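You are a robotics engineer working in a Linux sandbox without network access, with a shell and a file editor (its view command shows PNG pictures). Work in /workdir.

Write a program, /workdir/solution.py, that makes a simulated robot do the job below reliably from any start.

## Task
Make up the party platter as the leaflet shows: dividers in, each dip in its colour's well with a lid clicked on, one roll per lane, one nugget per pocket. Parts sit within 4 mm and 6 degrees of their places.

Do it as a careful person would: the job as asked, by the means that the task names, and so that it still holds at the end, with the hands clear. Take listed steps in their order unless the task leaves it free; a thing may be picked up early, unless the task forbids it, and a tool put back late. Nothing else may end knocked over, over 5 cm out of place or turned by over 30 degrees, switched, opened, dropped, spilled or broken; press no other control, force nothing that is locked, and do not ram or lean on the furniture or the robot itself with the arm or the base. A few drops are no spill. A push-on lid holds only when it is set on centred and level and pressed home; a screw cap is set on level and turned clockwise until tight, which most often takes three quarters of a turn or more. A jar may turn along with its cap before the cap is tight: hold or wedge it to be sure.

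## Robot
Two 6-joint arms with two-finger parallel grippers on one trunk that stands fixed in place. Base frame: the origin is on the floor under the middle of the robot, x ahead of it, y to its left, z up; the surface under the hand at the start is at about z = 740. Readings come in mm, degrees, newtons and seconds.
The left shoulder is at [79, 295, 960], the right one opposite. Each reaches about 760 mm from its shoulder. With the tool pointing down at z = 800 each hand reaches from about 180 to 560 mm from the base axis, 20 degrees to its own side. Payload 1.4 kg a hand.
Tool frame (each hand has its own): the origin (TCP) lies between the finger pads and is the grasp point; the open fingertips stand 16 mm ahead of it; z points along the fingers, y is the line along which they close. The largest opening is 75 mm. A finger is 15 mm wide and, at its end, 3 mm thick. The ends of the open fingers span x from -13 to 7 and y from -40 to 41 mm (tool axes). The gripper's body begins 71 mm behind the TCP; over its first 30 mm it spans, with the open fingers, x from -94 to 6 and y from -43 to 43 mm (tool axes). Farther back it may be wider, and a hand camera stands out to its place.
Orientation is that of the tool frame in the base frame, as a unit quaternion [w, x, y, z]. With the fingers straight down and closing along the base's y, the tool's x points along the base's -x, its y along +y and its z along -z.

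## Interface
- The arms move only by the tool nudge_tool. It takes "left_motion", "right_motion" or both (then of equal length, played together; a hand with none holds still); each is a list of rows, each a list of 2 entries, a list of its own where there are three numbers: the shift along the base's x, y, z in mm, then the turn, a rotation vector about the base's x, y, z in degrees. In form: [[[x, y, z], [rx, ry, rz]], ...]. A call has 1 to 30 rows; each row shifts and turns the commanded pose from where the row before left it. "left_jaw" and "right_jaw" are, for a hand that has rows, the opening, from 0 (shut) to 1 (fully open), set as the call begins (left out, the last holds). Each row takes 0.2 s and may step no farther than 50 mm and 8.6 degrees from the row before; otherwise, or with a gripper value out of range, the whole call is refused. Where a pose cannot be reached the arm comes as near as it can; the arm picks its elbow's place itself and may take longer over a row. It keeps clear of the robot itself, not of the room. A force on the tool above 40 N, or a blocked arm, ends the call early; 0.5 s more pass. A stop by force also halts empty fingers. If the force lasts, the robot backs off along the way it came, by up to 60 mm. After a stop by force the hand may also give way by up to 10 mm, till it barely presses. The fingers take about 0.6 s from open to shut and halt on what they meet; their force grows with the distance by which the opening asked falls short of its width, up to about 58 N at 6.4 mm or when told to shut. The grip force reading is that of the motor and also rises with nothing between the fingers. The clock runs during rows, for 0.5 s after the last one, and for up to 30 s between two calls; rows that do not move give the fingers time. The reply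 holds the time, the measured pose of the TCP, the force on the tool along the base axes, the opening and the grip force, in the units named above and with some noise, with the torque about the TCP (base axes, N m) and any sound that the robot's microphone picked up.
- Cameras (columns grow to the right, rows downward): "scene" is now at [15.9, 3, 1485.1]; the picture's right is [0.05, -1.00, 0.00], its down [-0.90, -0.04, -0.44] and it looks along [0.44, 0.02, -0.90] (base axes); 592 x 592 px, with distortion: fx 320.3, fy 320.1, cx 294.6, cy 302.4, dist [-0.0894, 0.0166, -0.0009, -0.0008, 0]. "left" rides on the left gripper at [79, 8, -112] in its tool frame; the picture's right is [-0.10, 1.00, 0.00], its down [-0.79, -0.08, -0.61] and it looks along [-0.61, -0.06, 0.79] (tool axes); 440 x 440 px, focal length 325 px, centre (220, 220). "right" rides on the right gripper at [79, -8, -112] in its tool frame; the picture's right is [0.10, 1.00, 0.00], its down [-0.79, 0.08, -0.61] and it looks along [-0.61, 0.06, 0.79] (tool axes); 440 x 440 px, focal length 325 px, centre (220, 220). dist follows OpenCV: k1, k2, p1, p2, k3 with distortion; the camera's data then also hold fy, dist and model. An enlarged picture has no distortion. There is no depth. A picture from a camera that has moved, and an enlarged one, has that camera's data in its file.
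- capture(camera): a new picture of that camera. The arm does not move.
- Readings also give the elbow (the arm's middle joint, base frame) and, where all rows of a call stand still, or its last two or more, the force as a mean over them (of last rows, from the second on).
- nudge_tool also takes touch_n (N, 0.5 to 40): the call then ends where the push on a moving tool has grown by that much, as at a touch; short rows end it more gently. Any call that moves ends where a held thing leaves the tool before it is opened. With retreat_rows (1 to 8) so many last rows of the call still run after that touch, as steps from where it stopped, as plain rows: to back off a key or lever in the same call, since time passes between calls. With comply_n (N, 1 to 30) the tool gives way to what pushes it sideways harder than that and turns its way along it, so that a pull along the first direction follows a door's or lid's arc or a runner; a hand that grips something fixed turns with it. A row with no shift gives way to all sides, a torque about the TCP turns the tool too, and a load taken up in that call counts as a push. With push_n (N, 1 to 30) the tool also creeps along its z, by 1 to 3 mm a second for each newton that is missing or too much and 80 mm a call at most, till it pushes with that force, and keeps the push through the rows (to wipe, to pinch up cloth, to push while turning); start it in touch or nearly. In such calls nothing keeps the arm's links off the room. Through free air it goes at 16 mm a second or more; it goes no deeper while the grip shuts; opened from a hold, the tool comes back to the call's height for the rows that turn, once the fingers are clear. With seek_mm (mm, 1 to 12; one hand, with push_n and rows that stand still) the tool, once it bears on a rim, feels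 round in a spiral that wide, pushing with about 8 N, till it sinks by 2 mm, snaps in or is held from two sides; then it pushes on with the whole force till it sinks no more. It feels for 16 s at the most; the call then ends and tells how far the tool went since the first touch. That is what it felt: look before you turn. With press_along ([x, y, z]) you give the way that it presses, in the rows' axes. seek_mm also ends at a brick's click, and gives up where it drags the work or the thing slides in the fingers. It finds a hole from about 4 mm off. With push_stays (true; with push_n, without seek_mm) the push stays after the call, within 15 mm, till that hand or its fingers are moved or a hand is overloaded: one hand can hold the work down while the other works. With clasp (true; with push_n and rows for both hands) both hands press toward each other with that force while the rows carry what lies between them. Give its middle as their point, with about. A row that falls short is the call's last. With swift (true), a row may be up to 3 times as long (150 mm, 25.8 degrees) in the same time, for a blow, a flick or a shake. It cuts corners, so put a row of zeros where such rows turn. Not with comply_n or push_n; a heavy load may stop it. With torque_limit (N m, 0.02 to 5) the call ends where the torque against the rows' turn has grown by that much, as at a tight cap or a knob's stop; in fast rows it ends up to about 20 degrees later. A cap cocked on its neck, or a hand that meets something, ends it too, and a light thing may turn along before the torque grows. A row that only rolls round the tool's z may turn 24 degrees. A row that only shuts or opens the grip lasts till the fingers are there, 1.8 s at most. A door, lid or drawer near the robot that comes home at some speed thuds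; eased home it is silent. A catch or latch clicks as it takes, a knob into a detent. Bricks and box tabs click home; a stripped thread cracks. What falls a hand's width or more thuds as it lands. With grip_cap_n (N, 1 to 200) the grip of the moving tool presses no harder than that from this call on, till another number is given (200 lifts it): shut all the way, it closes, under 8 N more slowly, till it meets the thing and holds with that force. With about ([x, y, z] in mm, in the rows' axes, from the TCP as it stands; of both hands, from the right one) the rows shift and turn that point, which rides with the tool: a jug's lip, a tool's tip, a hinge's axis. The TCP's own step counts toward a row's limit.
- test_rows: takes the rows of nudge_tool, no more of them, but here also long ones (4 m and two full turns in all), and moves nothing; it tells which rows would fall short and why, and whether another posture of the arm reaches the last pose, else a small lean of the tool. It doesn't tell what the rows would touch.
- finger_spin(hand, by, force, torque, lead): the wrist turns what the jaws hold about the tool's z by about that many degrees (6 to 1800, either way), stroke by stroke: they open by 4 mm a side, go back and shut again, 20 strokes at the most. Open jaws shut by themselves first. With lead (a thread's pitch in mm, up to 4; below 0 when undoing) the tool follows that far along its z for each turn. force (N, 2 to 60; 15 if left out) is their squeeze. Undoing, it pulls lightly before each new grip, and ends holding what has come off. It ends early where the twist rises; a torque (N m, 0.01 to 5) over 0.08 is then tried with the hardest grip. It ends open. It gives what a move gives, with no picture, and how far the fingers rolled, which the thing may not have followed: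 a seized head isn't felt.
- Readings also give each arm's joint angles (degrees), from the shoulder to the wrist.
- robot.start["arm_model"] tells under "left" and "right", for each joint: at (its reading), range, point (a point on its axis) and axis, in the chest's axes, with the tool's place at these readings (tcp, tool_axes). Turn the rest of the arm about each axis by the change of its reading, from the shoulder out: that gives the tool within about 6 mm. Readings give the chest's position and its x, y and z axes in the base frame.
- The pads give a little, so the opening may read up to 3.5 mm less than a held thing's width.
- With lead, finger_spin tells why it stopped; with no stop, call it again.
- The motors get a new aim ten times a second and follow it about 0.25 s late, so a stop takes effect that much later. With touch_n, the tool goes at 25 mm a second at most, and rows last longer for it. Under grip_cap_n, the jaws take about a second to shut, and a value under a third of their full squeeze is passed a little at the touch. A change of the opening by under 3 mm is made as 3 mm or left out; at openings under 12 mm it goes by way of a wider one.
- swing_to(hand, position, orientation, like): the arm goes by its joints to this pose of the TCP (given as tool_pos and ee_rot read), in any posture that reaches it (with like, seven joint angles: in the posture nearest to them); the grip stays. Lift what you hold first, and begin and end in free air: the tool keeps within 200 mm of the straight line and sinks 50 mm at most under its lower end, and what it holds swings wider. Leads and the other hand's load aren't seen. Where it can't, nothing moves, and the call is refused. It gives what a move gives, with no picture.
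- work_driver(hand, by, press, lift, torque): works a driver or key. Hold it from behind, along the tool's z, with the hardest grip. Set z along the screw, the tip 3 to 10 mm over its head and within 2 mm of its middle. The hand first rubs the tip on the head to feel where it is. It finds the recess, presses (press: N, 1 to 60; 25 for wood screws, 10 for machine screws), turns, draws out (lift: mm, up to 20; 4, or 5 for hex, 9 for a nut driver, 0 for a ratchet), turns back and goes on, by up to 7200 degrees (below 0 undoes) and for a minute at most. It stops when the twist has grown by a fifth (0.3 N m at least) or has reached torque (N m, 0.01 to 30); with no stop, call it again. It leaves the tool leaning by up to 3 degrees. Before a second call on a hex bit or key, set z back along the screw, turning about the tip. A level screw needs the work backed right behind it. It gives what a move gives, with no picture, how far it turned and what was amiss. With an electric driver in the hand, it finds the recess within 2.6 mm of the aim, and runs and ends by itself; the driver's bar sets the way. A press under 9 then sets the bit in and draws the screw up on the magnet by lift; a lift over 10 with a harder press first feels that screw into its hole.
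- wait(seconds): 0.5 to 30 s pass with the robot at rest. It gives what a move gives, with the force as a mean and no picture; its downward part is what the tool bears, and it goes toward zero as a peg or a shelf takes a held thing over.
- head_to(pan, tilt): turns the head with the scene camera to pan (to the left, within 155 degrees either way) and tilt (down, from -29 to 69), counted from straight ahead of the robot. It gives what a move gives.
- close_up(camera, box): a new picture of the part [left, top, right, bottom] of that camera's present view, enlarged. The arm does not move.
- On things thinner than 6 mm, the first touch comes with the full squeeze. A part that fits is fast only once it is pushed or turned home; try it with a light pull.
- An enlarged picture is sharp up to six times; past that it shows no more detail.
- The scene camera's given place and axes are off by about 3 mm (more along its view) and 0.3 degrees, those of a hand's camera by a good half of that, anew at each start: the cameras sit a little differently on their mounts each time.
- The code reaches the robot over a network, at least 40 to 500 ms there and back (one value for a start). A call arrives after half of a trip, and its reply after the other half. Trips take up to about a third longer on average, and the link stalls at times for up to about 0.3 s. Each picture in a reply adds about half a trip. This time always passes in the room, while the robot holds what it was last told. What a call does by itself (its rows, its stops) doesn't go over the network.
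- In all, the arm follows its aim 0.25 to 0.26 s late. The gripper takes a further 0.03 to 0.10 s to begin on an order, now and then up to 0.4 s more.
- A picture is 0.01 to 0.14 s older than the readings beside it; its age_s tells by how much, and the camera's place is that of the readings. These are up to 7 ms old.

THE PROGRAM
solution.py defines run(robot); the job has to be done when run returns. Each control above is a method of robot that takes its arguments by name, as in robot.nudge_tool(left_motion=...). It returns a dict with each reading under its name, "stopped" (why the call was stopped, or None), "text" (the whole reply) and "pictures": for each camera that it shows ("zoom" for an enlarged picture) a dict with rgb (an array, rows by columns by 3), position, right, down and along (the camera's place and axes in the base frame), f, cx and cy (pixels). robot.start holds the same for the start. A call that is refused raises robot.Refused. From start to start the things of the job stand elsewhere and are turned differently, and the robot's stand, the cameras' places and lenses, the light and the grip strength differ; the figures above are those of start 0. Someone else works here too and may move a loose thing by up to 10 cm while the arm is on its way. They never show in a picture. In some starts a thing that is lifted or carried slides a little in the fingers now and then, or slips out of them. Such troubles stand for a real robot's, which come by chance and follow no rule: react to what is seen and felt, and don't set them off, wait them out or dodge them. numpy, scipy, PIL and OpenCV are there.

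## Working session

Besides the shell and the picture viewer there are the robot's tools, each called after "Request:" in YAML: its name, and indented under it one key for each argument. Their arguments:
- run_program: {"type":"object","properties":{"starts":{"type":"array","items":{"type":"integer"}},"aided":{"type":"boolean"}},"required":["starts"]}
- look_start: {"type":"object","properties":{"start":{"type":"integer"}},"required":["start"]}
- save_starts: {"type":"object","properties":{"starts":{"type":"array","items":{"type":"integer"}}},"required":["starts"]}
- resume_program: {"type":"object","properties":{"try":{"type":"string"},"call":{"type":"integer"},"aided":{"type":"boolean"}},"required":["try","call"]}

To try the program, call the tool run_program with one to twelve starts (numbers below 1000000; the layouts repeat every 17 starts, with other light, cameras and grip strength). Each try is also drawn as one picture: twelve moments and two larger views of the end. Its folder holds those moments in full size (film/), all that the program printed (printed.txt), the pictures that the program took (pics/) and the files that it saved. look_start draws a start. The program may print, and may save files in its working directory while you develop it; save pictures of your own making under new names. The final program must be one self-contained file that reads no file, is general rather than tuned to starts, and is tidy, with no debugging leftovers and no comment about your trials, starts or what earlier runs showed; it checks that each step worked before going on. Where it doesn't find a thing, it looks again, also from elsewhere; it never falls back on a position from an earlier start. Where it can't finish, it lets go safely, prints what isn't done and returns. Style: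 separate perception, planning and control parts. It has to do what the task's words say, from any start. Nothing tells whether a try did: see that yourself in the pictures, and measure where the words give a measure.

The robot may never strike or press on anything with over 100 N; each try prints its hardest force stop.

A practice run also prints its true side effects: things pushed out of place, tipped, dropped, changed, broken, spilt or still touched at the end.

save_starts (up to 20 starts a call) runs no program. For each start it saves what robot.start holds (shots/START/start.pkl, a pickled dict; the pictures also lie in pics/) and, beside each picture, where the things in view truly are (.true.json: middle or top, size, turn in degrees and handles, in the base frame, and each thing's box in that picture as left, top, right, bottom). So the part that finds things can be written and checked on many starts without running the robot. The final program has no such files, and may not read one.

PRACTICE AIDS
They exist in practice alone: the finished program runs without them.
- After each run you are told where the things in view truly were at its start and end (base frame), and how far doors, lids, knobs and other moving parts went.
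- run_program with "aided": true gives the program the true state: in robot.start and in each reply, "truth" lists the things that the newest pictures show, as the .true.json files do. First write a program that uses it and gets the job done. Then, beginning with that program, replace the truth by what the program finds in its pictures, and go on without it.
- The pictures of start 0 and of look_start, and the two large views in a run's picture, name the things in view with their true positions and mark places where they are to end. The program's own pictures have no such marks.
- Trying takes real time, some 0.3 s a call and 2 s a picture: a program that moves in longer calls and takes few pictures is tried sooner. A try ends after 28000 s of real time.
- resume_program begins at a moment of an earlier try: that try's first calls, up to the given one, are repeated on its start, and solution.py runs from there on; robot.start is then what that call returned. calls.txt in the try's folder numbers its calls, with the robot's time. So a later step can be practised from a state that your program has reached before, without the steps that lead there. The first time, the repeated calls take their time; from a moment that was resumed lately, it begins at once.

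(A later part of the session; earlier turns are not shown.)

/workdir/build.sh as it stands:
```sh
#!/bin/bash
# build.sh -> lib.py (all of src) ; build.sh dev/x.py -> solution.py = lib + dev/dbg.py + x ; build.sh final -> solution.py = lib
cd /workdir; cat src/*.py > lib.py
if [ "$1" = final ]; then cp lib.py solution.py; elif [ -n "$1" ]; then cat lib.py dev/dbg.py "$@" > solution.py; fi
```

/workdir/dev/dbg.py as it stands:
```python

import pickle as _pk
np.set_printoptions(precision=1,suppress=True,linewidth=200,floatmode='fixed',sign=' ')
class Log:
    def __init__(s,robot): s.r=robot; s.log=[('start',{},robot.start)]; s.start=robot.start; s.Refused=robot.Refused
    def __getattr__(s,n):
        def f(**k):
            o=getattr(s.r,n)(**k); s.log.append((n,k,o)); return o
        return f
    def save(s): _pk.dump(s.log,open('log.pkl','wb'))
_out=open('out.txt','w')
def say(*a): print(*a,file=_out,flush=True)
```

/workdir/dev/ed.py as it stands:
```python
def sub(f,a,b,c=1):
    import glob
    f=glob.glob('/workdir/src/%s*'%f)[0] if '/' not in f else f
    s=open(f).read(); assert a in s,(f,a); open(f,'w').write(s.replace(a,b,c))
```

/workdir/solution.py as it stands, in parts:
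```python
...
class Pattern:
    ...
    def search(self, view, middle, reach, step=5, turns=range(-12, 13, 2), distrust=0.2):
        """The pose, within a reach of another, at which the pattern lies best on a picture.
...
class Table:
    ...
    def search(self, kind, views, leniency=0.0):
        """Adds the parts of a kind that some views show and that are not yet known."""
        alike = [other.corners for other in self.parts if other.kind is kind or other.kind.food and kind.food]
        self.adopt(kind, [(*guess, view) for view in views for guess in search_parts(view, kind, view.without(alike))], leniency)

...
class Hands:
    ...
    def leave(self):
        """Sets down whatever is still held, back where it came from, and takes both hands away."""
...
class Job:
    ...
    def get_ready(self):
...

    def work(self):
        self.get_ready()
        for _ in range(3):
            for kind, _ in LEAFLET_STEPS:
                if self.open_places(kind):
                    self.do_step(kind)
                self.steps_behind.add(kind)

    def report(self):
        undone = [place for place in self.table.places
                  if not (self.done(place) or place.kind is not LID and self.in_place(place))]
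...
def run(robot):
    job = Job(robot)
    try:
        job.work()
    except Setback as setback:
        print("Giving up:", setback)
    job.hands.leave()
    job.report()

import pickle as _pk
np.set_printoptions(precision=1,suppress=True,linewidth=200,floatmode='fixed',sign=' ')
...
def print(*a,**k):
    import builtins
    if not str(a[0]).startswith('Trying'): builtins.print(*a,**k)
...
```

```bash
cd /workdir; cat src/60_table.py src/65_cameras.py
```

```text
# ======================================================================================
# Perception: what is known of the table
# ======================================================================================

def within(pose, half, points):
    return outside_box(apply(inverse(pose), points), half) < 0


# For each kind: the least score of its outline in a search, and the least share of its edges that must be found.
CONVINCING = {DIVIDER: (0.6, 0.7), CUP: (0.35, 0.45), LID: (0.35, 0.55), ROLL: (0.8, 0.6), NUGGET: (0.8, 0.78)}


def convincing(kind, fit, leniency=0.0):
    least = 0.82 if fallen(kind, fit.pose) else CONVINCING[kind][1]
    return fit.visible >= 16 and fit.share > least * (1 - leniency)


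class Table:
    """The platter, the boards, the leaflet and every part that has been found."""
    MANY_POINTS = 30

    def __init__(self, calibration):
        self.calibration = calibration
        self.boards, self.leaflet, self.clips, self.parts = [], None, [], []
        self.false_leads = []      # where a part seemed to be, but a closer look did not find it
        self.places = [Place.at(kind, spot) for kind, spots in LEAFLET_STEPS for spot in spots]

    # ---- where things are

    @property
    def platter(self):
        return self.calibration.platter()

    def goal(self, place):
        return self.platter @ place.pose

    def on_platter(self, pose, margin=0.0):
        return bool(within(self.platter, PLATTER_HALF + margin, pose[:3, 3]))

    def on_table(self, pose):
        """The table's near edge runs just short of the boards."""
        return pose[0, 3] > min(board[0, 3] for board in self.boards) - BOARD_HALF[0] - 25

    def parts_of(self, kind):
        return [part for part in self.parts if part.kind is kind]

    def places_of(self, kind):
        return [place for place in self.places if place.kind is kind]

    def ground(self, points):
        """The height of the table, a board or the platter at some points."""
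        on_board = np.any([within(board, BOARD_HALF, points) for board in self.boards], 0)
        relief = platter_relief(apply(inverse(self.platter), points))
        return TABLE + np.where(relief > 0, relief, BOARD * on_board)

    def rings(self):
        return [apply(self.platter, circle(16) * RING_OUTER + (*well, RING_TOP)) for well in WELLS]

    def suits(self, part, place):
        if part.kind is CUP:
            return place is min(self.places_of(CUP), key=lambda well: abs(wrap(well.hue - part.hue)))
        return part.kind is place.kind

    def miss(self, part, place):
        """How far a part is from a place: in mm and in degrees."""
        off = inverse(self.goal(place)) @ part.pose
        turn = 0.0 if part.kind.round else abs(wrap(heading(off), 180))
        pitch = np.arcsin(min(abs(off[2, 0]), 1)) / DEG
        rise = max(off[2, 3] + abs(off[2, 0]) * DIVIDER.half[0] * (part.kind is DIVIDER), 0)
        return float(np.hypot(norm(off[:2, 3]), rise)), float(np.hypot(turn, slant(off) if part.kind.round else pitch))

    def occupant(self, place):
        """The part that lies at a place, however badly."""
        near = [part for part in self.parts_of(place.kind) if self.miss(part, place)[0] < 19]
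        return min(near, key=lambda part: self.miss(part, place)[0], default=None)

    def settled(self, part):
        return any(self.occupant(place) is part and self.suits(part, place) for place in self.places_of(part.kind))

    def blocker(self, place):
        """The part that lies at a place or reaches into it."""
        def intrudes(part):
            points = apply(inverse(self.goal(place)) @ part.pose, surface(-0.8 * part.kind.half, 0.8 * part.kind.half, 6))
            return (outside_box(points, place.kind.half, min(place.kind.half[:2])) < 0).any() and not self.settled(part)

        return self.occupant(place) or next(filter(intrudes, self.parts), None)

    def stacked(self, part, kind):
        """The lid on a cup, or the cup under a lid."""
        return next((other for other in self.parts_of(kind) if {kind, part.kind} == {CUP, LID}
                     and norm((other.centre - part.centre)[:2]) < 19), None)

    def board_beside(self, kind, pose):
        """The side, 1 or -1, on which a roll on the table lies along a board's edge; else 0."""
        lines = np.array([[(x, y, 0) for x in range(-40, 41, 20)] for y in (-20, 0, 20)])
        right, under, left = self.ground(apply(frame(pose[:3, 3], rz(heading(pose))), lines)) - TABLE
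        return 0 if kind is not ROLL or under.any() else int(np.median(left) == BOARD) - int(np.median(right) == BOARD)

    def resting(self, kind, pose):
        """The pose in which a part would lie still where it is, and the doubt about that."""
        level, side = frame(pose[:3, 3], rz(heading(pose))), self.board_beside(kind, pose)
        if side:
            return self.on_edge(kind, pose, side * ROLL_LEAN / 2)[0], spread([5, 5, 1], [1, 1, 9])
        for place in self.places_of(kind):
            way = self.goal(place)[:3, 3] - pose[:3, 3]
            if norm(way[:2]) < 15:
                height, tilt = {DIVIDER: (6, [1, 3]), LID: (2, [4, 4])}.get(kind, (0.7, [2, 2]))
                return shifted(level, UP * way[2]), spread([4, 4, height], [*tilt, 8])
        rim, middle, core = apply(level, circle(72) * [*kind.sole, 0] * np.reshape([1, 0.5, 0.2], (3, 1, 1)))
        sole = np.vstack([rim, middle, core])
        heights = self.ground(sole)
        plane = linprog([0, 0, 1], A_ub=-np.c_[sole[:, :2] - pose[:2, 3], np.ones(len(sole))], b_ub=-heights,
                        bounds=[(-0.4, 0.4), (-0.4, 0.4), (None, None)]).x
        centre = np.r_[pose[:2, 3], plane[2] + kind.half[2]]
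        firm = self.ground(middle).min() > heights.max() - 1
        height, tilt = (0.5, 25 / kind.half[0]) if firm else (1.5, 5.0)
        tipped = rot(np.arctan([plane[1], -plane[0], 0]) / DEG)
        return frame(centre, tipped @ level[:3, :3]), spread([5, 5, height], [tilt, tilt, 9])

    def propped(self, kind, pose, angle):
        """The same for a part that leans at some angle on a step beside it."""
        level = frame(pose[:3, 3], rz(heading(pose)))
        around = circle(72) * (kind.half + 9) @ level[:3, :3].T
        heights = self.ground(pose[:3, 3] + around)
        R = rot(np.cross(unit((heights - heights.mean()) @ around), UP) * angle) @ level[:3, :3]
        return frame((*pose[:2, 3], heights.min() - (kind.hull @ R[2]).min()), R), spread([5, 5, 1.5], [6, 6, 9])

    def on_edge(self, kind, pose, angle):
        """The same for a part that has rolled onto its long edge or its side."""
        R = rz(heading(pose)) @ rx(angle)
        return frame((*pose[:2, 3], self.ground(pose[:3, 3]) - (kind.hull @ R[2]).min()), R), spread([5, 5, 1.5], [8, 8, 9])

    # ---- the platter in a picture

    def sight(self, view):
        """Finds the platter in a view near where it is expected, and calibrates on it."""
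        mask = view.covered.copy()
        for part in self.parts:
            view.cover(mask, part.corners, 1.5)
        expected, doubt = self.platter, self.calibration.doubt(view)
        wide = np.trace(doubt[:2, :2]) > 3 ** 2
        start = align_rings(view, expected) if wide and view.camera != "scene" else None
        fit = fit_platter(view, expected, doubt, mask, start, wide)
        if fit.share < 0.85 and not wide:
            looser = doubt + spread([4, 4, 0], [0, 0, 1])
            nudged = max((fit_platter(view, expected, looser, mask, shifted(expected, shift))
                          for shift in combinations((-5, 0, 5), (-5, 0, 5), [0]).T), key=lambda fit: fit.matched)
            if nudged.matched > 1.2 * fit.matched and nudged.share > 0.7 and nudged.visible >= self.MANY_POINTS:
                self.calibration.loosen_platter(4, 1)
                fit, doubt = nudged, looser
        if fit.visible < self.MANY_POINTS or fit.share < 0.55:
            return False
        self.calibration.update(view, expected, doubt, fit)
        self.carry_along(expected)
        return True

    def sight_all(self, views):
        """Those of some views that show the platter, all placed to suit what they tell together."""
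        found = [(view, inverse(self.platter) @ view.pose) for view in views if self.sight(view)]
        for view, relative in found:
            view.pose = self.platter @ relative
        return [view for view, _ in found]

    def carry_along(self, old_platter):
        for part in self.parts:
            if within(old_platter, PLATTER_HALF, part.centre):
                part.pose = self.platter @ inverse(old_platter) @ part.pose

    def read_ring_colours(self, view):
        for place in self.places_of(CUP):
            ring = circle(24) * (RING_INNER + RING_OUTER) / 2 + (*place.pose[:2, 3], RING_TOP)
            place.hue = hue_at(view, apply(self.platter, ring))

    # ---- the parts in a picture

    def hiding(self, view, part):
        """The mask of what hides a part or looks like it."""
        lifted = part.corners[:, 2].min() > TABLE + RIM_TOP + 10
        mask, kind = (view.covered_by_robot if lifted else view.covered).copy(), part.kind
        for other in self.parts:
            nearer = view.local(other.centre)[2] < view.local(part.centre)[2] and other.corners[:, 2].max() > part.centre[2]
            alike = other.kind is kind or kind.food and (other.kind.food or other.kind is CUP)
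            if other is not part and (alike or nearer) and other is not self.stacked(part, other.kind):
                view.cover(mask, other.corners, 1.5)
        for side in (-1, 1) if kind is DIVIDER else ():
            view.cover(mask, apply(self.platter, box((-3.2, -170, 0), (0, 170, RIM_TOP)) * [side, 1, 1] + [side * 125, 0, 0]))
        for ring in self.rings() if kind.food else ():
            view.cover(mask, ring)
        return mask

    def locate(self, part, views, reach=6.0, likely=None):
        """Fits a part that lies at rest near its known pose; a likely pose stands if it fits nearly as well."""
        masks = [(view, self.hiding(view, part)) for view in views]

        def fit_lying(lie, *how, shape=part.kind, step=180 if part.kind is NUGGET else 360):
            fits = []
            for turn in range(0, 360, step):
                first = fit_part(shape, masks, *lie(part.kind, turned(part.pose, turn), *how), reach=reach)
                fits.append(fit_part(shape, masks, *lie(part.kind, first.pose, *how), first.pose, reach / 2))
            return max(fits, key=lambda fit: fit.share)

        best = fit_lying(self.resting)
        if part.kind is NUGGET and best.visible and best.share < 0.85 and not self.on_platter(part.pose):
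            for lie, angle in ((self.propped, 14), (self.propped, 32), (self.on_edge, 60), (self.on_edge, -60)):
                fit = fit_lying(lie, angle)
                if fit.share > best.share + 0.08 and slant(fit.pose) > (8 if lie == self.propped else ON_EDGE):
                    best = fit
        if fallen(part.kind, part.pose):
            standing = fit_lying(self.resting, shape=SAUCE)
            fit = max(fit_lying(self.on_edge, CUP_ON_SIDE, shape=SAUCE, step=30), fit_lying(self.on_edge, 180, shape=SAUCE),
                      key=lambda fit: fit.matched / (fit.visible + 10))
            if fit.share > max(best.share, standing.share * (slant(standing.pose) < 30)) and fallen(CUP, fit.pose):
                return fit
        if likely is None:
            return best
        kept = fit_part(part.kind, masks, likely, spread([0.7, 0.7, 0.5], [0.7, 0.7, 1.5]), reach=2.5)
        return kept if kept.matched > 0.9 * best.matched else best

    def review(self, views, parts):
        """Looks at known parts again; gives those that are plainly not where they were.

        A hand's camera sees them at a slant, so small changes count only in the scene camera's views.
        """
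        gone = []
        for part in parts:
            fits = [self.locate(part, [view], likely=part.pose) for view in views
                    if view.clear(view.project(part.corners)).any() and not self.stacked(part, LID)]
            good = [fit for fit in fits if convincing(part.kind, fit, 0.2)]
            if good:
                pose = max(good, key=lambda fit: fit.matched).pose
                if views[0].camera == "scene" or norm(pose[:3, 3] - part.centre) > 3:
                    part.pose = pose
            elif any(fit.visible >= self.MANY_POINTS for fit in fits):
                gone.append(part)
        return gone

    def forget(self, parts):
        self.parts = [part for part in self.parts if part not in parts]

    def around(self, part, distance):
        return [other for other in self.parts if other is not part and norm(other.centre - part.centre) < distance]

    def missing(self):
        return [kind for kind, _ in LEAFLET_STEPS if len(self.parts_of(kind)) < kind.count]

    def search(self, kind, views, leniency=0.0):
        """Adds the parts of a kind that some views show and that are not yet known."""
        alike = [other.corners for other in self.parts if other.kind is kind or other.kind.food and kind.food]
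        self.adopt(kind, [(*guess, view) for view in views for guess in search_parts(view, kind, view.without(alike))], leniency)

    def search_fallen(self, views):
        """The same for cups that have fallen over: any patch of colour that nothing else accounts for may be one."""
        coloured = [part.corners for part in self.parts if part.kind is not LID] + self.rings()
        self.adopt(CUP, [(*guess, view) for view in views for guess in search_patches(view, view.without(coloured))])

    def adopt(self, kind, guesses, leniency=0.0):
        """Adds the parts that bear a closer look. Each guess is a score, a pose and the view that it comes from."""
        def rank(guess):
            return 0.15 * sum(norm(lead - guess[1][:3, 3]) < 25 for lead in self.false_leads) - guess[0]

        for score, pose, view in sorted(guesses, key=rank):
            if score > CONVINCING[kind][0] * (1 - leniency) and self.on_table(pose) and kind in self.missing():
                drop = self.resting(kind, pose)[0][2, 3] - pose[2, 3]
                part = Part(kind, shifted(pose, (pose[:3, 3] - view.eye) * drop / (pose[2, 3] - view.eye[2])))
                if not self.taken(part) and self.examine(part, view, leniency) and not self.taken(part):
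                    self.parts.append(part)

    def examine(self, part, view, leniency):
        """Fits a part to a view near a guess; tells whether it is truly there.

        The ring of an empty well looks much like a cup; only the scene camera sees far enough into it to tell.
        """
        fit = self.locate(part, [view], 9)
        if part.kind is CUP and fit.share < 0.56:
            lying = self.locate(Part(CUP, part.pose @ frame(R=rx(CUP_ON_SIDE))), [view], 9)
            if lying.visible > 1.5 * self.MANY_POINTS and convincing(CUP, lying):
                fit = lying
        part.pose, part.hue = fit.pose, sauce_hue(view, fit.pose)
        like_ring = part.kind is CUP and self.on_platter(fit.pose) and not fallen(CUP, fit.pose)
        if like_ring and (view.camera != "scene" or hollow(view, fit.pose)):
            return False
        return fit.visible >= self.MANY_POINTS and convincing(part.kind, fit, leniency)

    def taken(self, part):
        """Whether what was found at a pose is already accounted for."""
        rivals = [other for other in self.parts if not (part.kind is LID and other.kind is CUP)]
        return any(within(other.pose, other.kind.half + 4, part.centre) for other in rivals)


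class Cameras:
    """Takes pictures, and marks in each what the robot and the leaflet cover."""

    def __init__(self, robot, arms, table):
        self.robot, self.arms, self.table = robot, arms, table
        self.whole_scene = None

    def view(self, camera, picture):
        view = View(picture, self.table.calibration.camera(camera, stated_pose(picture)), camera)
        for arm in self.arms.values():
            if arm.hand == camera:
                view.cover_hand(view.pose @ inverse(arm.model.mount), arm.gap)
            else:
                view.cover_arm(arm.hand, arm.joints + arm.model.offsets)
        view.cover(view.covered, box(PLATE_LOW, PLATE_HIGH), 3)
        view.covered_by_robot = view.covered.copy()
        if self.table.leaflet is not None:
            view.cover(view.covered, apply(self.table.leaflet, LEAFLET), 4)
        return view

    def capture(self, camera):
        return self.view(camera, self.robot.capture(camera=camera)["pictures"][camera])

    def overview(self):
        self.whole_scene = self.capture("scene")
        return self.whole_scene

    def close_up(self, points):
        uv = self.whole_scene.project(points)
        size = np.array(self.whole_scene.covered.shape[::-1]) - 1
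        half = min(np.ptp(uv, axis=0).max(), size.min()) / 2
        middle = np.clip((uv.min(0) + uv.max(0)) / 2, half, size - half)
        reply = self.robot.close_up(camera="scene", box=[int(v) for v in (*(middle - half), *(middle + half))])
        return self.view("scene", reply["pictures"]["zoom"])

    def platter(self):
        return self.close_up(apply(self.table.platter, box((-135, -180, 15), (135, 180, 15))))

    def sides(self):
        y = self.table.platter[1, 3]
        return [self.close_up(box((160, y + side * 150, TABLE), (far, y + side * 560, TABLE)))
                for side, far in ((1, 820), (-1, 700))]
```

```bash
cd /workdir; python3 - <<'E'
import sys
sys.path[:0]=['dev']
from ed import *
sub('90',"""    def work(self):
        self.get_ready()
        for _ in range(3):
""","""    def work(self):
        for tries_left in (2, 1, 0):
            try:
                self.get_ready()
                break
            except Setback:
                if not tries_left:
                    raise
        for _ in range(3):
""")
sub('90',"""        print("Giving up:", setback)
    job.hands.leave()
    job.report()
""","""        print("Giving up:", setback)
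    finally:
        job.hands.leave()
        job.report()
""")
E
./build.sh final; rm -rf tmp/src_053; cp -r src tmp/src_053; cp solution.py tmp/final_053.py
python3 - <<'E'
import ast,re,collections
src=open('/workdir/solution.py').read(); t=ast.parse(src)
names=collections.Counter(re.findall(r'[A-Za-z_]\w*',src))
defs=[n.name for n in ast.walk(t) if isinstance(n,(ast.FunctionDef,ast.ClassDef))]
glob=[x.id for n in t.body if isinstance(n,ast.Assign) for tg in n.targets for x in ast.walk(tg) if isinstance(x,ast.Name)]
imps=[(a.asname or a.name) for n in t.body if isinstance(n,(ast.Import,ast.ImportFrom)) for a in n.names]
print('unused',[d for d in defs+glob+imps if names[d]<2 and not d.startswith('__')])
attrs={n.attr for n in ast.walk(t) if isinstance(n,ast.Attribute) and isinstance(n.ctx,ast.Store)}
loads={n.attr for n in ast.walk(t) if isinstance(n,ast.Attribute) and isinstance(n.ctx,ast.Load)}
print('attrs never read',attrs-loads)
for f in ast.walk(t):
    if isinstance(f,ast.FunctionDef):
        st={n.id for n in ast.walk(f) if isinstance(n,ast.Name) and isinstance(n.ctx,ast.Store)}|{a.arg for a in f.args.args}
        ld={n.id for n in ast.walk(f) if isinstance(n,ast.Name) and isinstance(n.ctx,ast.Load)}
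        if st-ld-{'_','self'}: print(f.name,st-ld-{'_','self'})
print(len(src.splitlines()),max(map(len,src.splitlines())))
print([l.strip() for l in src.splitlines() if re.search(r'print\(|open\(|truth|pickle|layout|trial|debug|sleep',l)])
E
cd /tmp && python3 -c "
import importlib.util,sys
sp=importlib.util.spec_from_file_location('s','/workdir/solution.py'); m=importlib.util.module_from_spec(sp); sys.modules['s']=m; sp.loader.exec_module(m); print('ok')"
```

```text
unused []
attrs never read set()
2574 137
['print("Trying anew:", setback)', 'print(f"Not done: {place.kind.name} {self.table.places_of(place.kind).index(place) + 1}")', 'print("The platter is made up.")', 'print("Giving up:", setback)']
ok
```

Request:
run_program:
  starts: [1003,1004,1005,1006,1007,1008,1009,1010,1011,1012]
  aided: false

```text
start 1003: the program ran to its end; ended at 1863 s after 832 calls; force stops 0; side effects: none; picture: runs/053_start1003/film.png
truly, at the start (base frame, mm): party platter middle [350.0, -16.0, 755.0], turned -90.0 degrees; platter divider middle [345.0, -393.0, 767.0], turned -90.0 degrees; platter divider middle [345.0, -439.0, 767.0], turned -90.0 degrees; golden spring roll middle [177.0, 400.0, 760.0], turned 90.0 degrees; golden spring roll middle [239.0, 393.0, 760.0], turned 90.0 degrees; golden spring roll middle [316.0, 351.0, 760.0], turned -89.0 degrees; golden spring roll middle [374.0, 357.0, 760.0], turned -93.0 degrees; golden spring roll middle [432.0, 351.0, 760.0], turned -88.0 degrees; golden spring roll middle [490.0, 357.0, 760.0], turned -91.0 degrees; golden nugget middle [217.0, 282.0, 759.0], turned -3.0 degrees; golden nugget middle [254.0, 195.0, 759.0], turned -100.0 degrees; golden nugget middle [316.0,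 220.0, 759.0], turned 92.0 degrees; golden nugget middle [374.0, 228.0, 759.0], turned -87.0 degrees; golden nugget middle [626.0, 238.0, 751.0], turned -133.0 degrees; golden nugget middle [490.0, 228.0, 759.0], turned -94.0 degrees; chilli dip cup middle [335.0, -239.0, 764.0], turned -90.0 degrees
truly, at the end (base frame, mm): party platter middle [350.0, -16.0, 755.0], turned -90.0 degrees; platter divider middle [350.0, 26.0, 765.0], turned -90.0 degrees; platter divider middle [350.0, -58.0, 765.0], turned -90.0 degrees; golden spring roll middle [249.0, 90.0, 758.0], turned 89.0 degrees; golden spring roll middle [290.0, 88.0, 758.0], turned 89.0 degrees; golden spring roll middle [449.0, 89.0, 758.0], turned -90.0 degrees; golden spring roll middle [330.0, 88.0, 758.0], turned -90.0 degrees; golden spring roll middle [370.0, 89.0, 758.0], turned -90.0 degrees; golden spring roll middle [410.0, 89.0, 758.0], turned -89.0 degrees; golden nugget middle [350.0, -93.0, 757.0], turned -178.0 degrees; golden nugget middle [428.0, -153.0, 757.0], turned 180.0 degrees; golden nugget middle [273.0, -151.0, 757.0], turned -176.0 degrees; golden nugget middle [428.0, -94.0, 757.0], turned -3.0 degrees; golden nugget middle [273.0, -95.0, 757.0], turned -177.0 degrees; golden nugget middle [349.0, -151.0, 757.0], turned 179.0 degrees; chilli dip cup middle [272.0, -16.0, 762.0], turned -89.0 degrees
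Trying anew: the fingers missed the nugget
The platter is made up.

start 1004: the program ran to its end; ended at 1699 s after 787 calls; force stops 0; side effects: none; picture: runs/053_start1004/film.png
truly, at the start (base frame, mm): party platter middle [409.0, -13.0, 755.0], turned -90.0 degrees; platter divider middle [445.0, -393.0, 767.0], turned -90.0 degrees; platter divider middle [445.0, -439.0, 767.0], turned -90.0 degrees; golden spring roll middle [294.0, 422.0, 760.0], turned 90.0 degrees; golden spring roll middle [342.0, 377.0, 760.0], turned -91.0 degrees; golden spring roll middle [400.0, 372.0, 760.0], turned -88.0 degrees; golden spring roll middle [458.0, 380.0, 760.0], turned -92.0 degrees; golden spring roll middle [516.0, 375.0, 760.0], turned -87.0 degrees; golden spring roll middle [595.0, 431.0, 760.0], turned 0.0 degrees; golden nugget middle [287.0, 238.0, 759.0], turned -84.0 degrees; golden nugget middle [401.0, 244.0, 759.0], turned -124.0 degrees; golden nugget middle [584.0, 375.0, 759.0], turned 2.0 degrees; golden nugget middle [461.0, 251.0, 759.0], turned -86.0 degrees; golden nugget middle [548.0, 245.0, 759.0], turned 143.0 degrees; golden nugget middle [753.0, 226.0, 751.0], turned 60.0 degrees; chilli dip cup middle [477.0, -246.0, 764.0], turned -152.0 degrees
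truly, at the end (base frame, mm): party platter middle [409.0, -13.0, 755.0], turned -90.0 degrees; platter divider middle [408.0, -56.0, 765.0], turned -90.0 degrees; platter divider middle [409.0, 29.0, 765.0], turned -90.0 degrees; golden spring roll middle [348.0, 95.0, 758.0], turned 89.0 degrees; golden spring roll middle [508.0, 91.0, 758.0], turned -90.0 degrees; golden spring roll middle [427.0, 92.0, 758.0], turned -91.0 degrees; golden spring roll middle [468.0, 92.0, 758.0], turned -89.0 degrees; golden spring roll middle [390.0, 91.0, 758.0], turned -90.0 degrees; golden spring roll middle [310.0, 94.0, 758.0], turned -91.0 degrees; golden nugget middle [488.0, -149.0, 757.0], turned 177.0 degrees; golden nugget middle [333.0, -149.0, 757.0], turned -178.0 degrees; golden nugget middle [410.0, -149.0, 757.0], turned -2.0 degrees; golden nugget middle [410.0, -90.0, 757.0], turned 1.0 degrees; golden nugget middle [488.0, -93.0, 757.0], turned 177.0 degrees; golden nugget middle [331.0, -91.0, 757.0], turned -1.0 degrees; chilli dip cup middle [331.0, -14.0, 762.0], turned -151.0 degrees
The platter is made up.

start 1005: the program ran to its end; ended at 1697 s after 715 calls; force stops 0; side effects: none; picture: runs/053_start1005/film.png
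truly, at the start (base frame, mm): party platter middle [350.0, 34.0, 755.0], turned -90.0 degrees; platter divider middle [345.0, -343.0, 767.0], turned -90.0 degrees; platter divider middle [345.0, -389.0, 767.0], turned -90.0 degrees; golden spring roll middle [200.0, 401.0, 760.0], turned -87.0 degrees; golden spring roll middle [258.0, 407.0, 760.0], turned -92.0 degrees; golden spring roll middle [316.0, 401.0, 760.0], turned -89.0 degrees; golden spring roll middle [374.0, 407.0, 760.0], turned -93.0 degrees; golden spring roll middle [434.0, 466.0, 760.0], turned -78.0 degrees; golden spring roll middle [494.0, 471.0, 760.0], turned -86.0 degrees; golden nugget middle [200.0, 270.0, 759.0], turned -85.0 degrees; golden nugget middle [258.0, 278.0, 759.0], turned -96.0 degrees; golden nugget middle [316.0, 270.0, 759.0], turned 92.0 degrees; golden nugget middle [374.0, 278.0, 759.0], turned -87.0 degrees; golden nugget middle [462.0, 269.0, 759.0], turned 19.0 degrees; golden nugget middle [628.0, 313.0, 751.0], turned 85.0 degrees; chilli dip cup middle [335.0, -189.0, 764.0], turned -90.0 degrees
truly, at the end (base frame, mm): party platter middle [350.0, 34.0, 755.0], turned -90.0 degrees; platter divider middle [349.0, -8.0, 765.0], turned -90.0 degrees; platter divider middle [349.0, 76.0, 765.0], turned -90.0 degrees; golden spring roll middle [252.0, 140.0, 758.0], turned -90.0 degrees; golden spring roll middle [291.0, 140.0, 758.0], turned -90.0 degrees; golden spring roll middle [448.0, 140.0, 758.0], turned -90.0 degrees; golden spring roll middle [371.0, 140.0, 758.0], turned -90.0 degrees; golden spring roll middle [330.0, 139.0, 758.0], turned -90.0 degrees; golden spring roll middle [408.0, 139.0, 758.0], turned -90.0 degrees; golden nugget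 middle [349.0, -46.0, 757.0], turned 179.0 degrees; golden nugget middle [351.0, -103.0, 757.0], turned 178.0 degrees; golden nugget middle [430.0, -44.0, 757.0], turned 179.0 degrees; golden nugget middle [271.0, -103.0, 757.0], turned -1.0 degrees; golden nugget middle [429.0, -102.0, 757.0], turned -4.0 degrees; golden nugget middle [273.0, -45.0, 757.0], turned -3.0 degrees; chilli dip cup middle [272.0, 33.0, 762.0], turned -90.0 degrees
The platter is made up.

start 1006: the program ran to its end; ended at 1984 s after 920 calls; force stops 0; side effects: none; picture: runs/053_start1006/film.png
truly, at the start (base frame, mm): party platter middle [365.0, -75.0, 755.0], turned -91.0 degrees; platter divider middle [327.0, -462.0, 767.0], turned -91.0 degrees; platter divider middle [326.0, -508.0, 767.0], turned -91.0 degrees; golden spring roll middle [200.0, 301.0, 760.0], turned -87.0 degrees; golden spring roll middle [258.0, 307.0, 760.0], turned -92.0 degrees; golden spring roll middle [316.0, 301.0, 760.0], turned -89.0 degrees; golden spring roll middle [374.0, 307.0, 760.0], turned -93.0 degrees; golden spring roll middle [432.0, 301.0, 760.0], turned -88.0 degrees; golden spring roll middle [490.0, 307.0, 760.0], turned -91.0 degrees; golden nugget middle [200.0, 170.0, 759.0], turned -85.0 degrees; golden nugget middle [258.0, 178.0, 759.0], turned -96.0 degrees; golden nugget middle [316.0, 170.0, 759.0], turned 92.0 degrees; golden nugget middle [388.0, 147.0, 759.0], turned -63.0 degrees; golden nugget middle [617.0, 183.0, 751.0], turned 11.0 degrees; golden nugget middle [479.0, 198.0, 759.0], turned 156.0 degrees; chilli dip cup middle [353.0, -317.0, 764.0], turned -93.0 degrees
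truly, at the end (base frame, mm): party platter middle [365.0, -75.0, 755.0], turned -91.0 degrees; platter divider middle [365.0, -33.0, 765.0], turned -91.0 degrees; platter divider middle [365.0, -117.0, 765.0], turned -90.0 degrees; golden spring roll middle [268.0, 31.0, 758.0], turned -90.0 degrees; golden spring roll middle [426.0, 29.0, 758.0], turned -91.0 degrees; golden spring roll middle [386.0, 29.0, 758.0], turned -91.0 degrees; golden spring roll middle [346.0, 30.0, 758.0], turned -91.0 degrees; golden spring roll middle [307.0, 32.0, 758.0], turned -91.0 degrees; golden spring roll middle [464.0, 29.0, 758.0], turned -91.0 degrees; golden nugget middle [286.0, -151.0, 757.0], turned -177.0 degrees; golden nugget middle [441.0, -213.0, 757.0], turned 179.0 degrees; golden nugget middle [363.0, -212.0, 757.0], turned -1.0 degrees; golden nugget middle [287.0, -211.0, 757.0], turned 0.0 degrees; golden nugget middle [365.0, -152.0, 757.0], turned 0.0 degrees; golden nugget middle [445.0, -152.0, 757.0], turned 0.0 degrees; chilli dip cup middle [287.0, -74.0, 762.0], turned -93.0 degrees
The platter is made up.

start 1007: the program ran to its end; ended at 1892 s after 773 calls; force stops 0; side effects: none; picture: runs/053_start1007/film.png
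truly, at the start (base frame, mm): party platter middle [317.0, 20.0, 755.0], turned -88.0 degrees; platter divider middle [339.0, -377.0, 767.0], turned -89.0 degrees; platter divider middle [340.0, -423.0, 767.0], turned -89.0 degrees; golden spring roll middle [189.0, 436.0, 760.0], turned -85.0 degrees; golden spring roll middle [246.0, 444.0, 760.0], turned -90.0 degrees; golden spring roll middle [305.0, 440.0, 760.0], turned -87.0 degrees; golden spring roll middle [362.0, 448.0, 760.0], turned -91.0 degrees; golden spring roll middle [421.0, 443.0, 760.0], turned -86.0 degrees; golden spring roll middle [531.0, 478.0, 756.0], turned 137.0 degrees; golden nugget middle [193.0, 305.0, 759.0], turned -83.0 degrees; golden nugget middle [251.0, 315.0, 759.0], turned -94.0 degrees; golden nugget middle [309.0, 309.0, 759.0], turned 94.0 degrees; golden nugget middle [367.0, 319.0, 759.0], turned -85.0 degrees; golden nugget middle [425.0, 313.0, 759.0], turned 88.0 degrees; golden nugget middle [479.0, 354.0, 759.0], turned 97.0 degrees; chilli dip cup middle [327.0, -223.0, 764.0], turned -89.0 degrees
truly, at the end (base frame, mm): party platter middle [317.0, 20.0, 755.0], turned -88.0 degrees; platter divider middle [315.0, 62.0, 765.0], turned -88.0 degrees; platter divider middle [318.0, -22.0, 765.0], turned -88.0 degrees; golden spring roll middle [213.0, 121.0, 758.0], turned 92.0 degrees; golden spring roll middle [292.0, 125.0, 758.0], turned 92.0 degrees; golden spring roll middle [373.0, 126.0, 758.0], turned -87.0 degrees; golden spring roll middle [331.0, 125.0, 758.0], turned -89.0 degrees; golden spring roll middle [411.0, 127.0, 758.0], turned -88.0 degrees; golden spring roll middle [253.0, 123.0, 758.0], turned 93.0 degrees; golden nugget middle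 [243.0, -62.0, 757.0], turned 0.0 degrees; golden nugget middle [323.0, -117.0, 757.0], turned -179.0 degrees; golden nugget middle [398.0, -55.0, 757.0], turned -176.0 degrees; golden nugget middle [320.0, -60.0, 757.0], turned 1.0 degrees; golden nugget middle [245.0, -120.0, 757.0], turned 3.0 degrees; golden nugget middle [402.0, -114.0, 757.0], turned -179.0 degrees; chilli dip cup middle [239.0, 16.0, 762.0], turned -95.0 degrees
Trying anew: the right arm was stopped: stopped in row 8 (right hand): the held thing left the tool; the commanded pose is now the measured one
Trying anew: the dip is not where it was
Trying anew: the fingers do not get down beside the nugget
The platter is made up.

start 1008: the program ran to its end; ended at 1640 s after 750 calls; force stops 0; side effects: none; picture: runs/053_start1008/film.png
truly, at the start (base frame, mm): party platter middle [342.0, 49.0, 755.0], turned -89.0 degrees; platter divider middle [345.0, -343.0, 767.0], turned -90.0 degrees; platter divider middle [345.0, -389.0, 767.0], turned -90.0 degrees; golden spring roll middle [179.0, 472.0, 760.0], turned 108.0 degrees; golden spring roll middle [241.0, 430.0, 760.0], turned -88.0 degrees; golden spring roll middle [299.0, 428.0, 760.0], turned -85.0 degrees; golden spring roll middle [356.0, 438.0, 760.0], turned -89.0 degrees; golden spring roll middle [415.0, 435.0, 760.0], turned -84.0 degrees; golden spring roll middle [531.0, 482.0, 752.0], turned 119.0 degrees; golden nugget middle [192.0, 290.0, 759.0], turned -81.0 degrees; golden nugget middle [249.0, 301.0, 759.0], turned -92.0 degrees; golden nugget middle [307.0, 297.0, 759.0], turned 96.0 degrees; golden nugget middle [365.0, 309.0, 759.0], turned -83.0 degrees; golden nugget middle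 [472.0, 347.0, 759.0], turned -7.0 degrees; golden nugget middle [563.0, 336.0, 751.0], turned 159.0 degrees; chilli dip cup middle [335.0, -189.0, 764.0], turned -90.0 degrees
truly, at the end (base frame, mm): party platter middle [342.0, 49.0, 755.0], turned -89.0 degrees; platter divider middle [341.0, 91.0, 765.0], turned -89.0 degrees; platter divider middle [342.0, 7.0, 765.0], turned -89.0 degrees; golden spring roll middle [240.0, 152.0, 758.0], turned -90.0 degrees; golden spring roll middle [320.0, 153.0, 758.0], turned -89.0 degrees; golden spring roll middle [400.0, 155.0, 758.0], turned -89.0 degrees; golden spring roll middle [359.0, 155.0, 758.0], turned -90.0 degrees; golden spring roll middle [438.0, 156.0, 758.0], turned -90.0 degrees; golden spring roll middle [281.0, 153.0, 758.0], turned 91.0 degrees; golden nugget middle [264.0, -31.0, 757.0], turned -1.0 degrees; golden nugget middle [345.0, -31.0, 757.0], turned -178.0 degrees; golden nugget middle [266.0, -89.0, 757.0], turned -179.0 degrees; golden nugget middle [344.0, -88.0, 757.0], turned 1.0 degrees; golden nugget middle [423.0, -85.0, 757.0], turned -2.0 degrees; golden nugget middle [421.0, -29.0, 757.0], turned 179.0 degrees; chilli dip cup middle [263.0, 47.0, 762.0], turned -89.0 degrees
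The platter is made up.

start 1009: the program ran to its end; ended at 1736 s after 816 calls; force stops 0; side effects: none; picture: runs/053_start1009/film.png
truly, at the start (base frame, mm): party platter middle [347.0, 46.0, 755.0], turned -93.0 degrees; platter divider middle [338.0, -362.0, 767.0], turned -86.0 degrees; platter divider middle [342.0, -408.0, 767.0], turned -86.0 degrees; golden spring roll middle [183.0, 421.0, 760.0], turned -85.0 degrees; golden spring roll middle [241.0, 429.0, 760.0], turned -90.0 degrees; golden spring roll middle [299.0, 424.0, 760.0], turned -87.0 degrees; golden spring roll middle [357.0, 432.0, 760.0], turned -91.0 degrees; golden spring roll middle [415.0, 428.0, 760.0], turned -86.0 degrees; golden spring roll middle [508.0, 462.0, 759.0], turned -33.0 degrees; golden nugget middle [187.0, 332.0, 759.0], turned -88.0 degrees; golden nugget middle [182.0, 269.0, 759.0], turned 169.0 degrees; golden nugget middle [301.0, 270.0, 759.0], turned 177.0 degrees; golden nugget middle [345.0, 341.0, 759.0], turned -175.0 degrees; golden nugget middle [419.0, 297.0, 759.0], turned 88.0 degrees; golden nugget middle [632.0, 261.0, 751.0], turned -89.0 degrees; chilli dip cup middle [317.0, -210.0, 764.0], turned -86.0 degrees
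truly, at the end (base frame, mm): party platter middle [347.0, 46.0, 755.0], turned -93.0 degrees; platter divider middle [349.0, 88.0, 765.0], turned -93.0 degrees; platter divider middle [344.0, 4.0, 765.0], turned -93.0 degrees; golden spring roll middle [255.0, 159.0, 758.0], turned -93.0 degrees; golden spring roll middle [332.0, 154.0, 758.0], turned -93.0 degrees; golden spring roll middle [372.0, 151.0, 758.0], turned -94.0 degrees; golden spring roll middle [451.0, 146.0, 758.0], turned -94.0 degrees; golden spring roll middle [411.0, 149.0, 758.0], turned -93.0 degrees; golden spring roll middle [294.0, 154.0, 758.0], turned -93.0 degrees; golden nugget middle [264.0, -28.0, 757.0], turned -6.0 degrees; golden nugget middle [421.0, -35.0, 757.0], turned 178.0 degrees; golden nugget middle [341.0, -91.0, 757.0], turned 180.0 degrees; golden nugget middle [417.0, -94.0, 757.0], turned 178.0 degrees; golden nugget middle [264.0, -86.0, 757.0], turned 179.0 degrees; golden nugget middle [342.0, -33.0, 757.0], turned -2.0 degrees; chilli dip cup middle [269.0, 50.0, 762.0], turned -88.0 degrees
The platter is made up.

start 1010: the program ran to its end; ended at 2391 s after 1107 calls; force stops 0; side effects: party roll4 broken; picture: runs/053_start1010/film.png
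truly, at the start (base frame, mm): party platter middle [463.0, -53.0, 755.0], turned -91.0 degrees; platter divider middle [445.0, -443.0, 767.0], turned -90.0 degrees; platter divider middle [445.0, -489.0, 767.0], turned -90.0 degrees; golden spring roll middle [293.0, 340.0, 760.0], turned -88.0 degrees; golden spring roll middle [351.0, 346.0, 760.0], turned -93.0 degrees; golden spring roll middle [409.0, 339.0, 760.0], turned -90.0 degrees; golden spring roll middle [467.0, 345.0, 760.0], turned -94.0 degrees; golden spring roll middle [539.0, 376.0, 760.0], turned 96.0 degrees; golden spring roll middle [626.0, 333.0, 758.0], turned 151.0 degrees; golden nugget middle [292.0, 209.0, 759.0], turned -86.0 degrees; golden nugget middle [350.0, 217.0, 759.0], turned -97.0 degrees; golden nugget middle [408.0, 208.0, 759.0], turned 91.0 degrees; golden nugget middle [468.0, 201.0, 759.0], turned 89.0 degrees; golden nugget middle [524.0, 207.0, 759.0], turned 85.0 degrees; golden nugget middle [598.0, 230.0, 759.0], turned 11.0 degrees; chilli dip cup middle [435.0, -289.0, 764.0], turned -90.0 degrees
truly, at the end (base frame, mm): party platter middle [463.0, -53.0, 755.0], turned -91.0 degrees; platter divider middle [463.0, -11.0, 765.0], turned -91.0 degrees; platter divider middle [462.0, -95.0, 765.0], turned -91.0 degrees; golden spring roll middle [446.0, 52.0, 758.0], turned -91.0 degrees; golden spring roll middle [563.0, 50.0, 758.0], turned -92.0 degrees; golden spring roll middle [525.0, 50.0, 758.0], turned -92.0 degrees; golden spring roll middle [484.0, 52.0, 758.0], turned -90.0 degrees; golden spring roll middle [404.0, 53.0, 758.0], turned 88.0 degrees; golden spring roll middle [366.0, 55.0, 758.0], turned 90.0 degrees; golden nugget middle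 [538.0, -191.0, 757.0], turned 179.0 degrees; golden nugget middle [460.0, -189.0, 757.0], turned -178.0 degrees; golden nugget middle [383.0, -187.0, 757.0], turned -3.0 degrees; golden nugget middle [540.0, -132.0, 757.0], turned -5.0 degrees; golden nugget middle [462.0, -130.0, 757.0], turned -2.0 degrees; golden nugget middle [384.0, -128.0, 757.0], turned -2.0 degrees; chilli dip cup middle [385.0, -52.0, 762.0], turned -92.0 degrees
Trying anew: the right arm was stopped: stopped in row 4 (right hand): the held thing left the tool; the commanded pose is now the measured one
Trying anew: the left arm was stopped: stopped in row 6 (left hand): the held thing left the tool; the commanded pose is now the measured one
Trying anew: the fingers missed the roll
Trying anew: the fingers missed the roll
Trying anew: the fingers missed the roll
Trying anew: the fingers missed the roll
Trying anew: the fingers missed the roll
The platter is made up.

start 1011: the program ran to its end; ended at 2118 s after 879 calls; force stops 0; side effects: none; picture: runs/053_start1011/film.png
truly, at the start (base frame, mm): party platter middle [400.0, 34.0, 755.0], turned -90.0 degrees; platter divider middle [395.0, -343.0, 767.0], turned -90.0 degrees; platter divider middle [395.0, -389.0, 767.0], turned -90.0 degrees; golden spring roll middle [250.0, 401.0, 760.0], turned -87.0 degrees; golden spring roll middle [308.0, 407.0, 760.0], turned -92.0 degrees; golden spring roll middle [366.0, 401.0, 760.0], turned -89.0 degrees; golden spring roll middle [375.0, 491.0, 753.0], turned 0.0 degrees; golden spring roll middle [494.0, 469.0, 760.0], turned 85.0 degrees; golden spring roll middle [582.0, 425.0, 753.0], turned -90.0 degrees; golden nugget middle [250.0, 270.0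, 759.0], turned -85.0 degrees; golden nugget middle [308.0, 278.0, 759.0], turned -96.0 degrees; golden nugget middle [366.0, 270.0, 759.0], turned 92.0 degrees; golden nugget middle [429.0, 381.0, 759.0], turned 159.0 degrees; golden nugget middle [633.0, 299.0, 751.0], turned -97.0 degrees; golden nugget middle [562.0, 306.0, 759.0], turned 83.0 degrees; chilli dip cup middle [385.0, -189.0, 764.0], turned -90.0 degrees
truly, at the end (base frame, mm): party platter middle [400.0, 34.0, 755.0], turned -90.0 degrees; platter divider middle [399.0, -8.0, 765.0], turned -90.0 degrees; platter divider middle [401.0, 76.0, 765.0], turned -90.0 degrees; golden spring roll middle [459.0, 140.0, 758.0], turned -90.0 degrees; golden spring roll middle [420.0, 139.0, 758.0], turned -90.0 degrees; golden spring roll middle [497.0, 140.0, 758.0], turned -90.0 degrees; golden spring roll middle [341.0, 140.0, 758.0], turned -90.0 degrees; golden spring roll middle [382.0, 138.0, 758.0], turned 89.0 degrees; golden spring roll middle [302.0, 139.0, 758.0], turned -91.0 degrees; golden nugget middle [323.0, -102.0, 757.0], turned -1.0 degrees; golden nugget middle [478.0, -42.0, 757.0], turned -178.0 degrees; golden nugget middle [402.0, -45.0, 757.0], turned -179.0 degrees; golden nugget middle [478.0, -102.0, 757.0], turned -179.0 degrees; golden nugget middle [321.0, -43.0, 757.0], turned -2.0 degrees; golden nugget middle [401.0, -101.0, 757.0], turned -2.0 degrees; chilli dip cup middle [322.0, 34.0, 762.0], turned -90.0 degrees
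The platter is made up.

start 1012: the program ran to its end; ended at 1792 s after 812 calls; force stops 0; side effects: none; picture: runs/053_start1012/film.png
truly, at the start (base frame, mm): party platter middle [400.0, -16.0, 755.0], turned -90.0 degrees; platter divider middle [389.0, -405.0, 767.0], turned -88.0 degrees; platter divider middle [391.0, -451.0, 767.0], turned -88.0 degrees; golden spring roll middle [299.0, 443.0, 752.0], turned -1.0 degrees; golden spring roll middle [304.0, 357.0, 760.0], turned -92.0 degrees; golden spring roll middle [362.0, 351.0, 760.0], turned -89.0 degrees; golden spring roll middle [420.0, 357.0, 760.0], turned -93.0 degrees; golden spring roll middle [478.0, 351.0, 760.0], turned -88.0 degrees; golden spring roll middle [536.0, 358.0, 760.0], turned -91.0 degrees; golden nugget middle [237.0, 309.0, 759.0], turned 138.0 degrees; golden nugget middle [294.0, 236.0, 759.0], turned -1.0 degrees; golden nugget middle [362.0, 220.0, 759.0], turned 92.0 degrees; golden nugget middle [420.0, 228.0, 759.0], turned -87.0 degrees; golden nugget middle [564.0, 243.0, 759.0], turned -162.0 degrees; golden nugget middle [768.0, 246.0, 751.0], turned 137.0 degrees; chilli dip cup middle [373.0, -252.0, 764.0], turned -88.0 degrees
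truly, at the end (base frame, mm): party platter middle [400.0, -16.0, 755.0], turned -90.0 degrees; platter divider middle [400.0, -58.0, 765.0], turned -90.0 degrees; platter divider middle [400.0, 26.0, 765.0], turned -90.0 degrees; golden spring roll middle [301.0, 90.0, 758.0], turned -89.0 degrees; golden spring roll middle [419.0, 90.0, 758.0], turned -90.0 degrees; golden spring roll middle [499.0, 89.0, 758.0], turned -91.0 degrees; golden spring roll middle [340.0, 89.0, 758.0], turned -91.0 degrees; golden spring roll middle [379.0, 90.0, 758.0], turned -90.0 degrees; golden spring roll middle [458.0, 90.0, 758.0], turned -90.0 degrees; golden nugget middle [399.0, -95.0, 757.0], turned 0.0 degrees; golden nugget middle [479.0, -95.0, 757.0], turned -1.0 degrees; golden nugget middle [477.0, -151.0, 757.0], turned -3.0 degrees; golden nugget middle [324.0, -152.0, 757.0], turned 2.0 degrees; golden nugget middle [401.0, -154.0, 757.0], turned 179.0 degrees; golden nugget middle [322.0, -95.0, 757.0], turned -180.0 degrees; chilli dip cup middle [322.0, -16.0, 762.0], turned -89.0 degrees
Trying anew: the lid is not where it was
The platter is made up.
```

```bash
cd /workdir/runs/053_start1010; ls; ls pics | wc -l; ls film; grep -n -i "left the tool" calls.txt | cut -c1-200; sed -n 1,3p calls.txt | cut -c1-250; grep -n "grip_cap_n" calls.txt | cut -c1-170 | sed -n 9,30p
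```

```text
calls.txt
film
film.png
pics
printed.txt
solution.py
376
00_0s.png
01_51s.png
02_131s.png
03_209s.png
04_330s.png
05_521s.png
06_800s.png
07_992s.png
08_1226s.png
09_1511s.png
10_2061s.png
11_2391s.png
1 3.4 s nudge_tool
2 6.8 s nudge_tool
3 7.0 s capture
```

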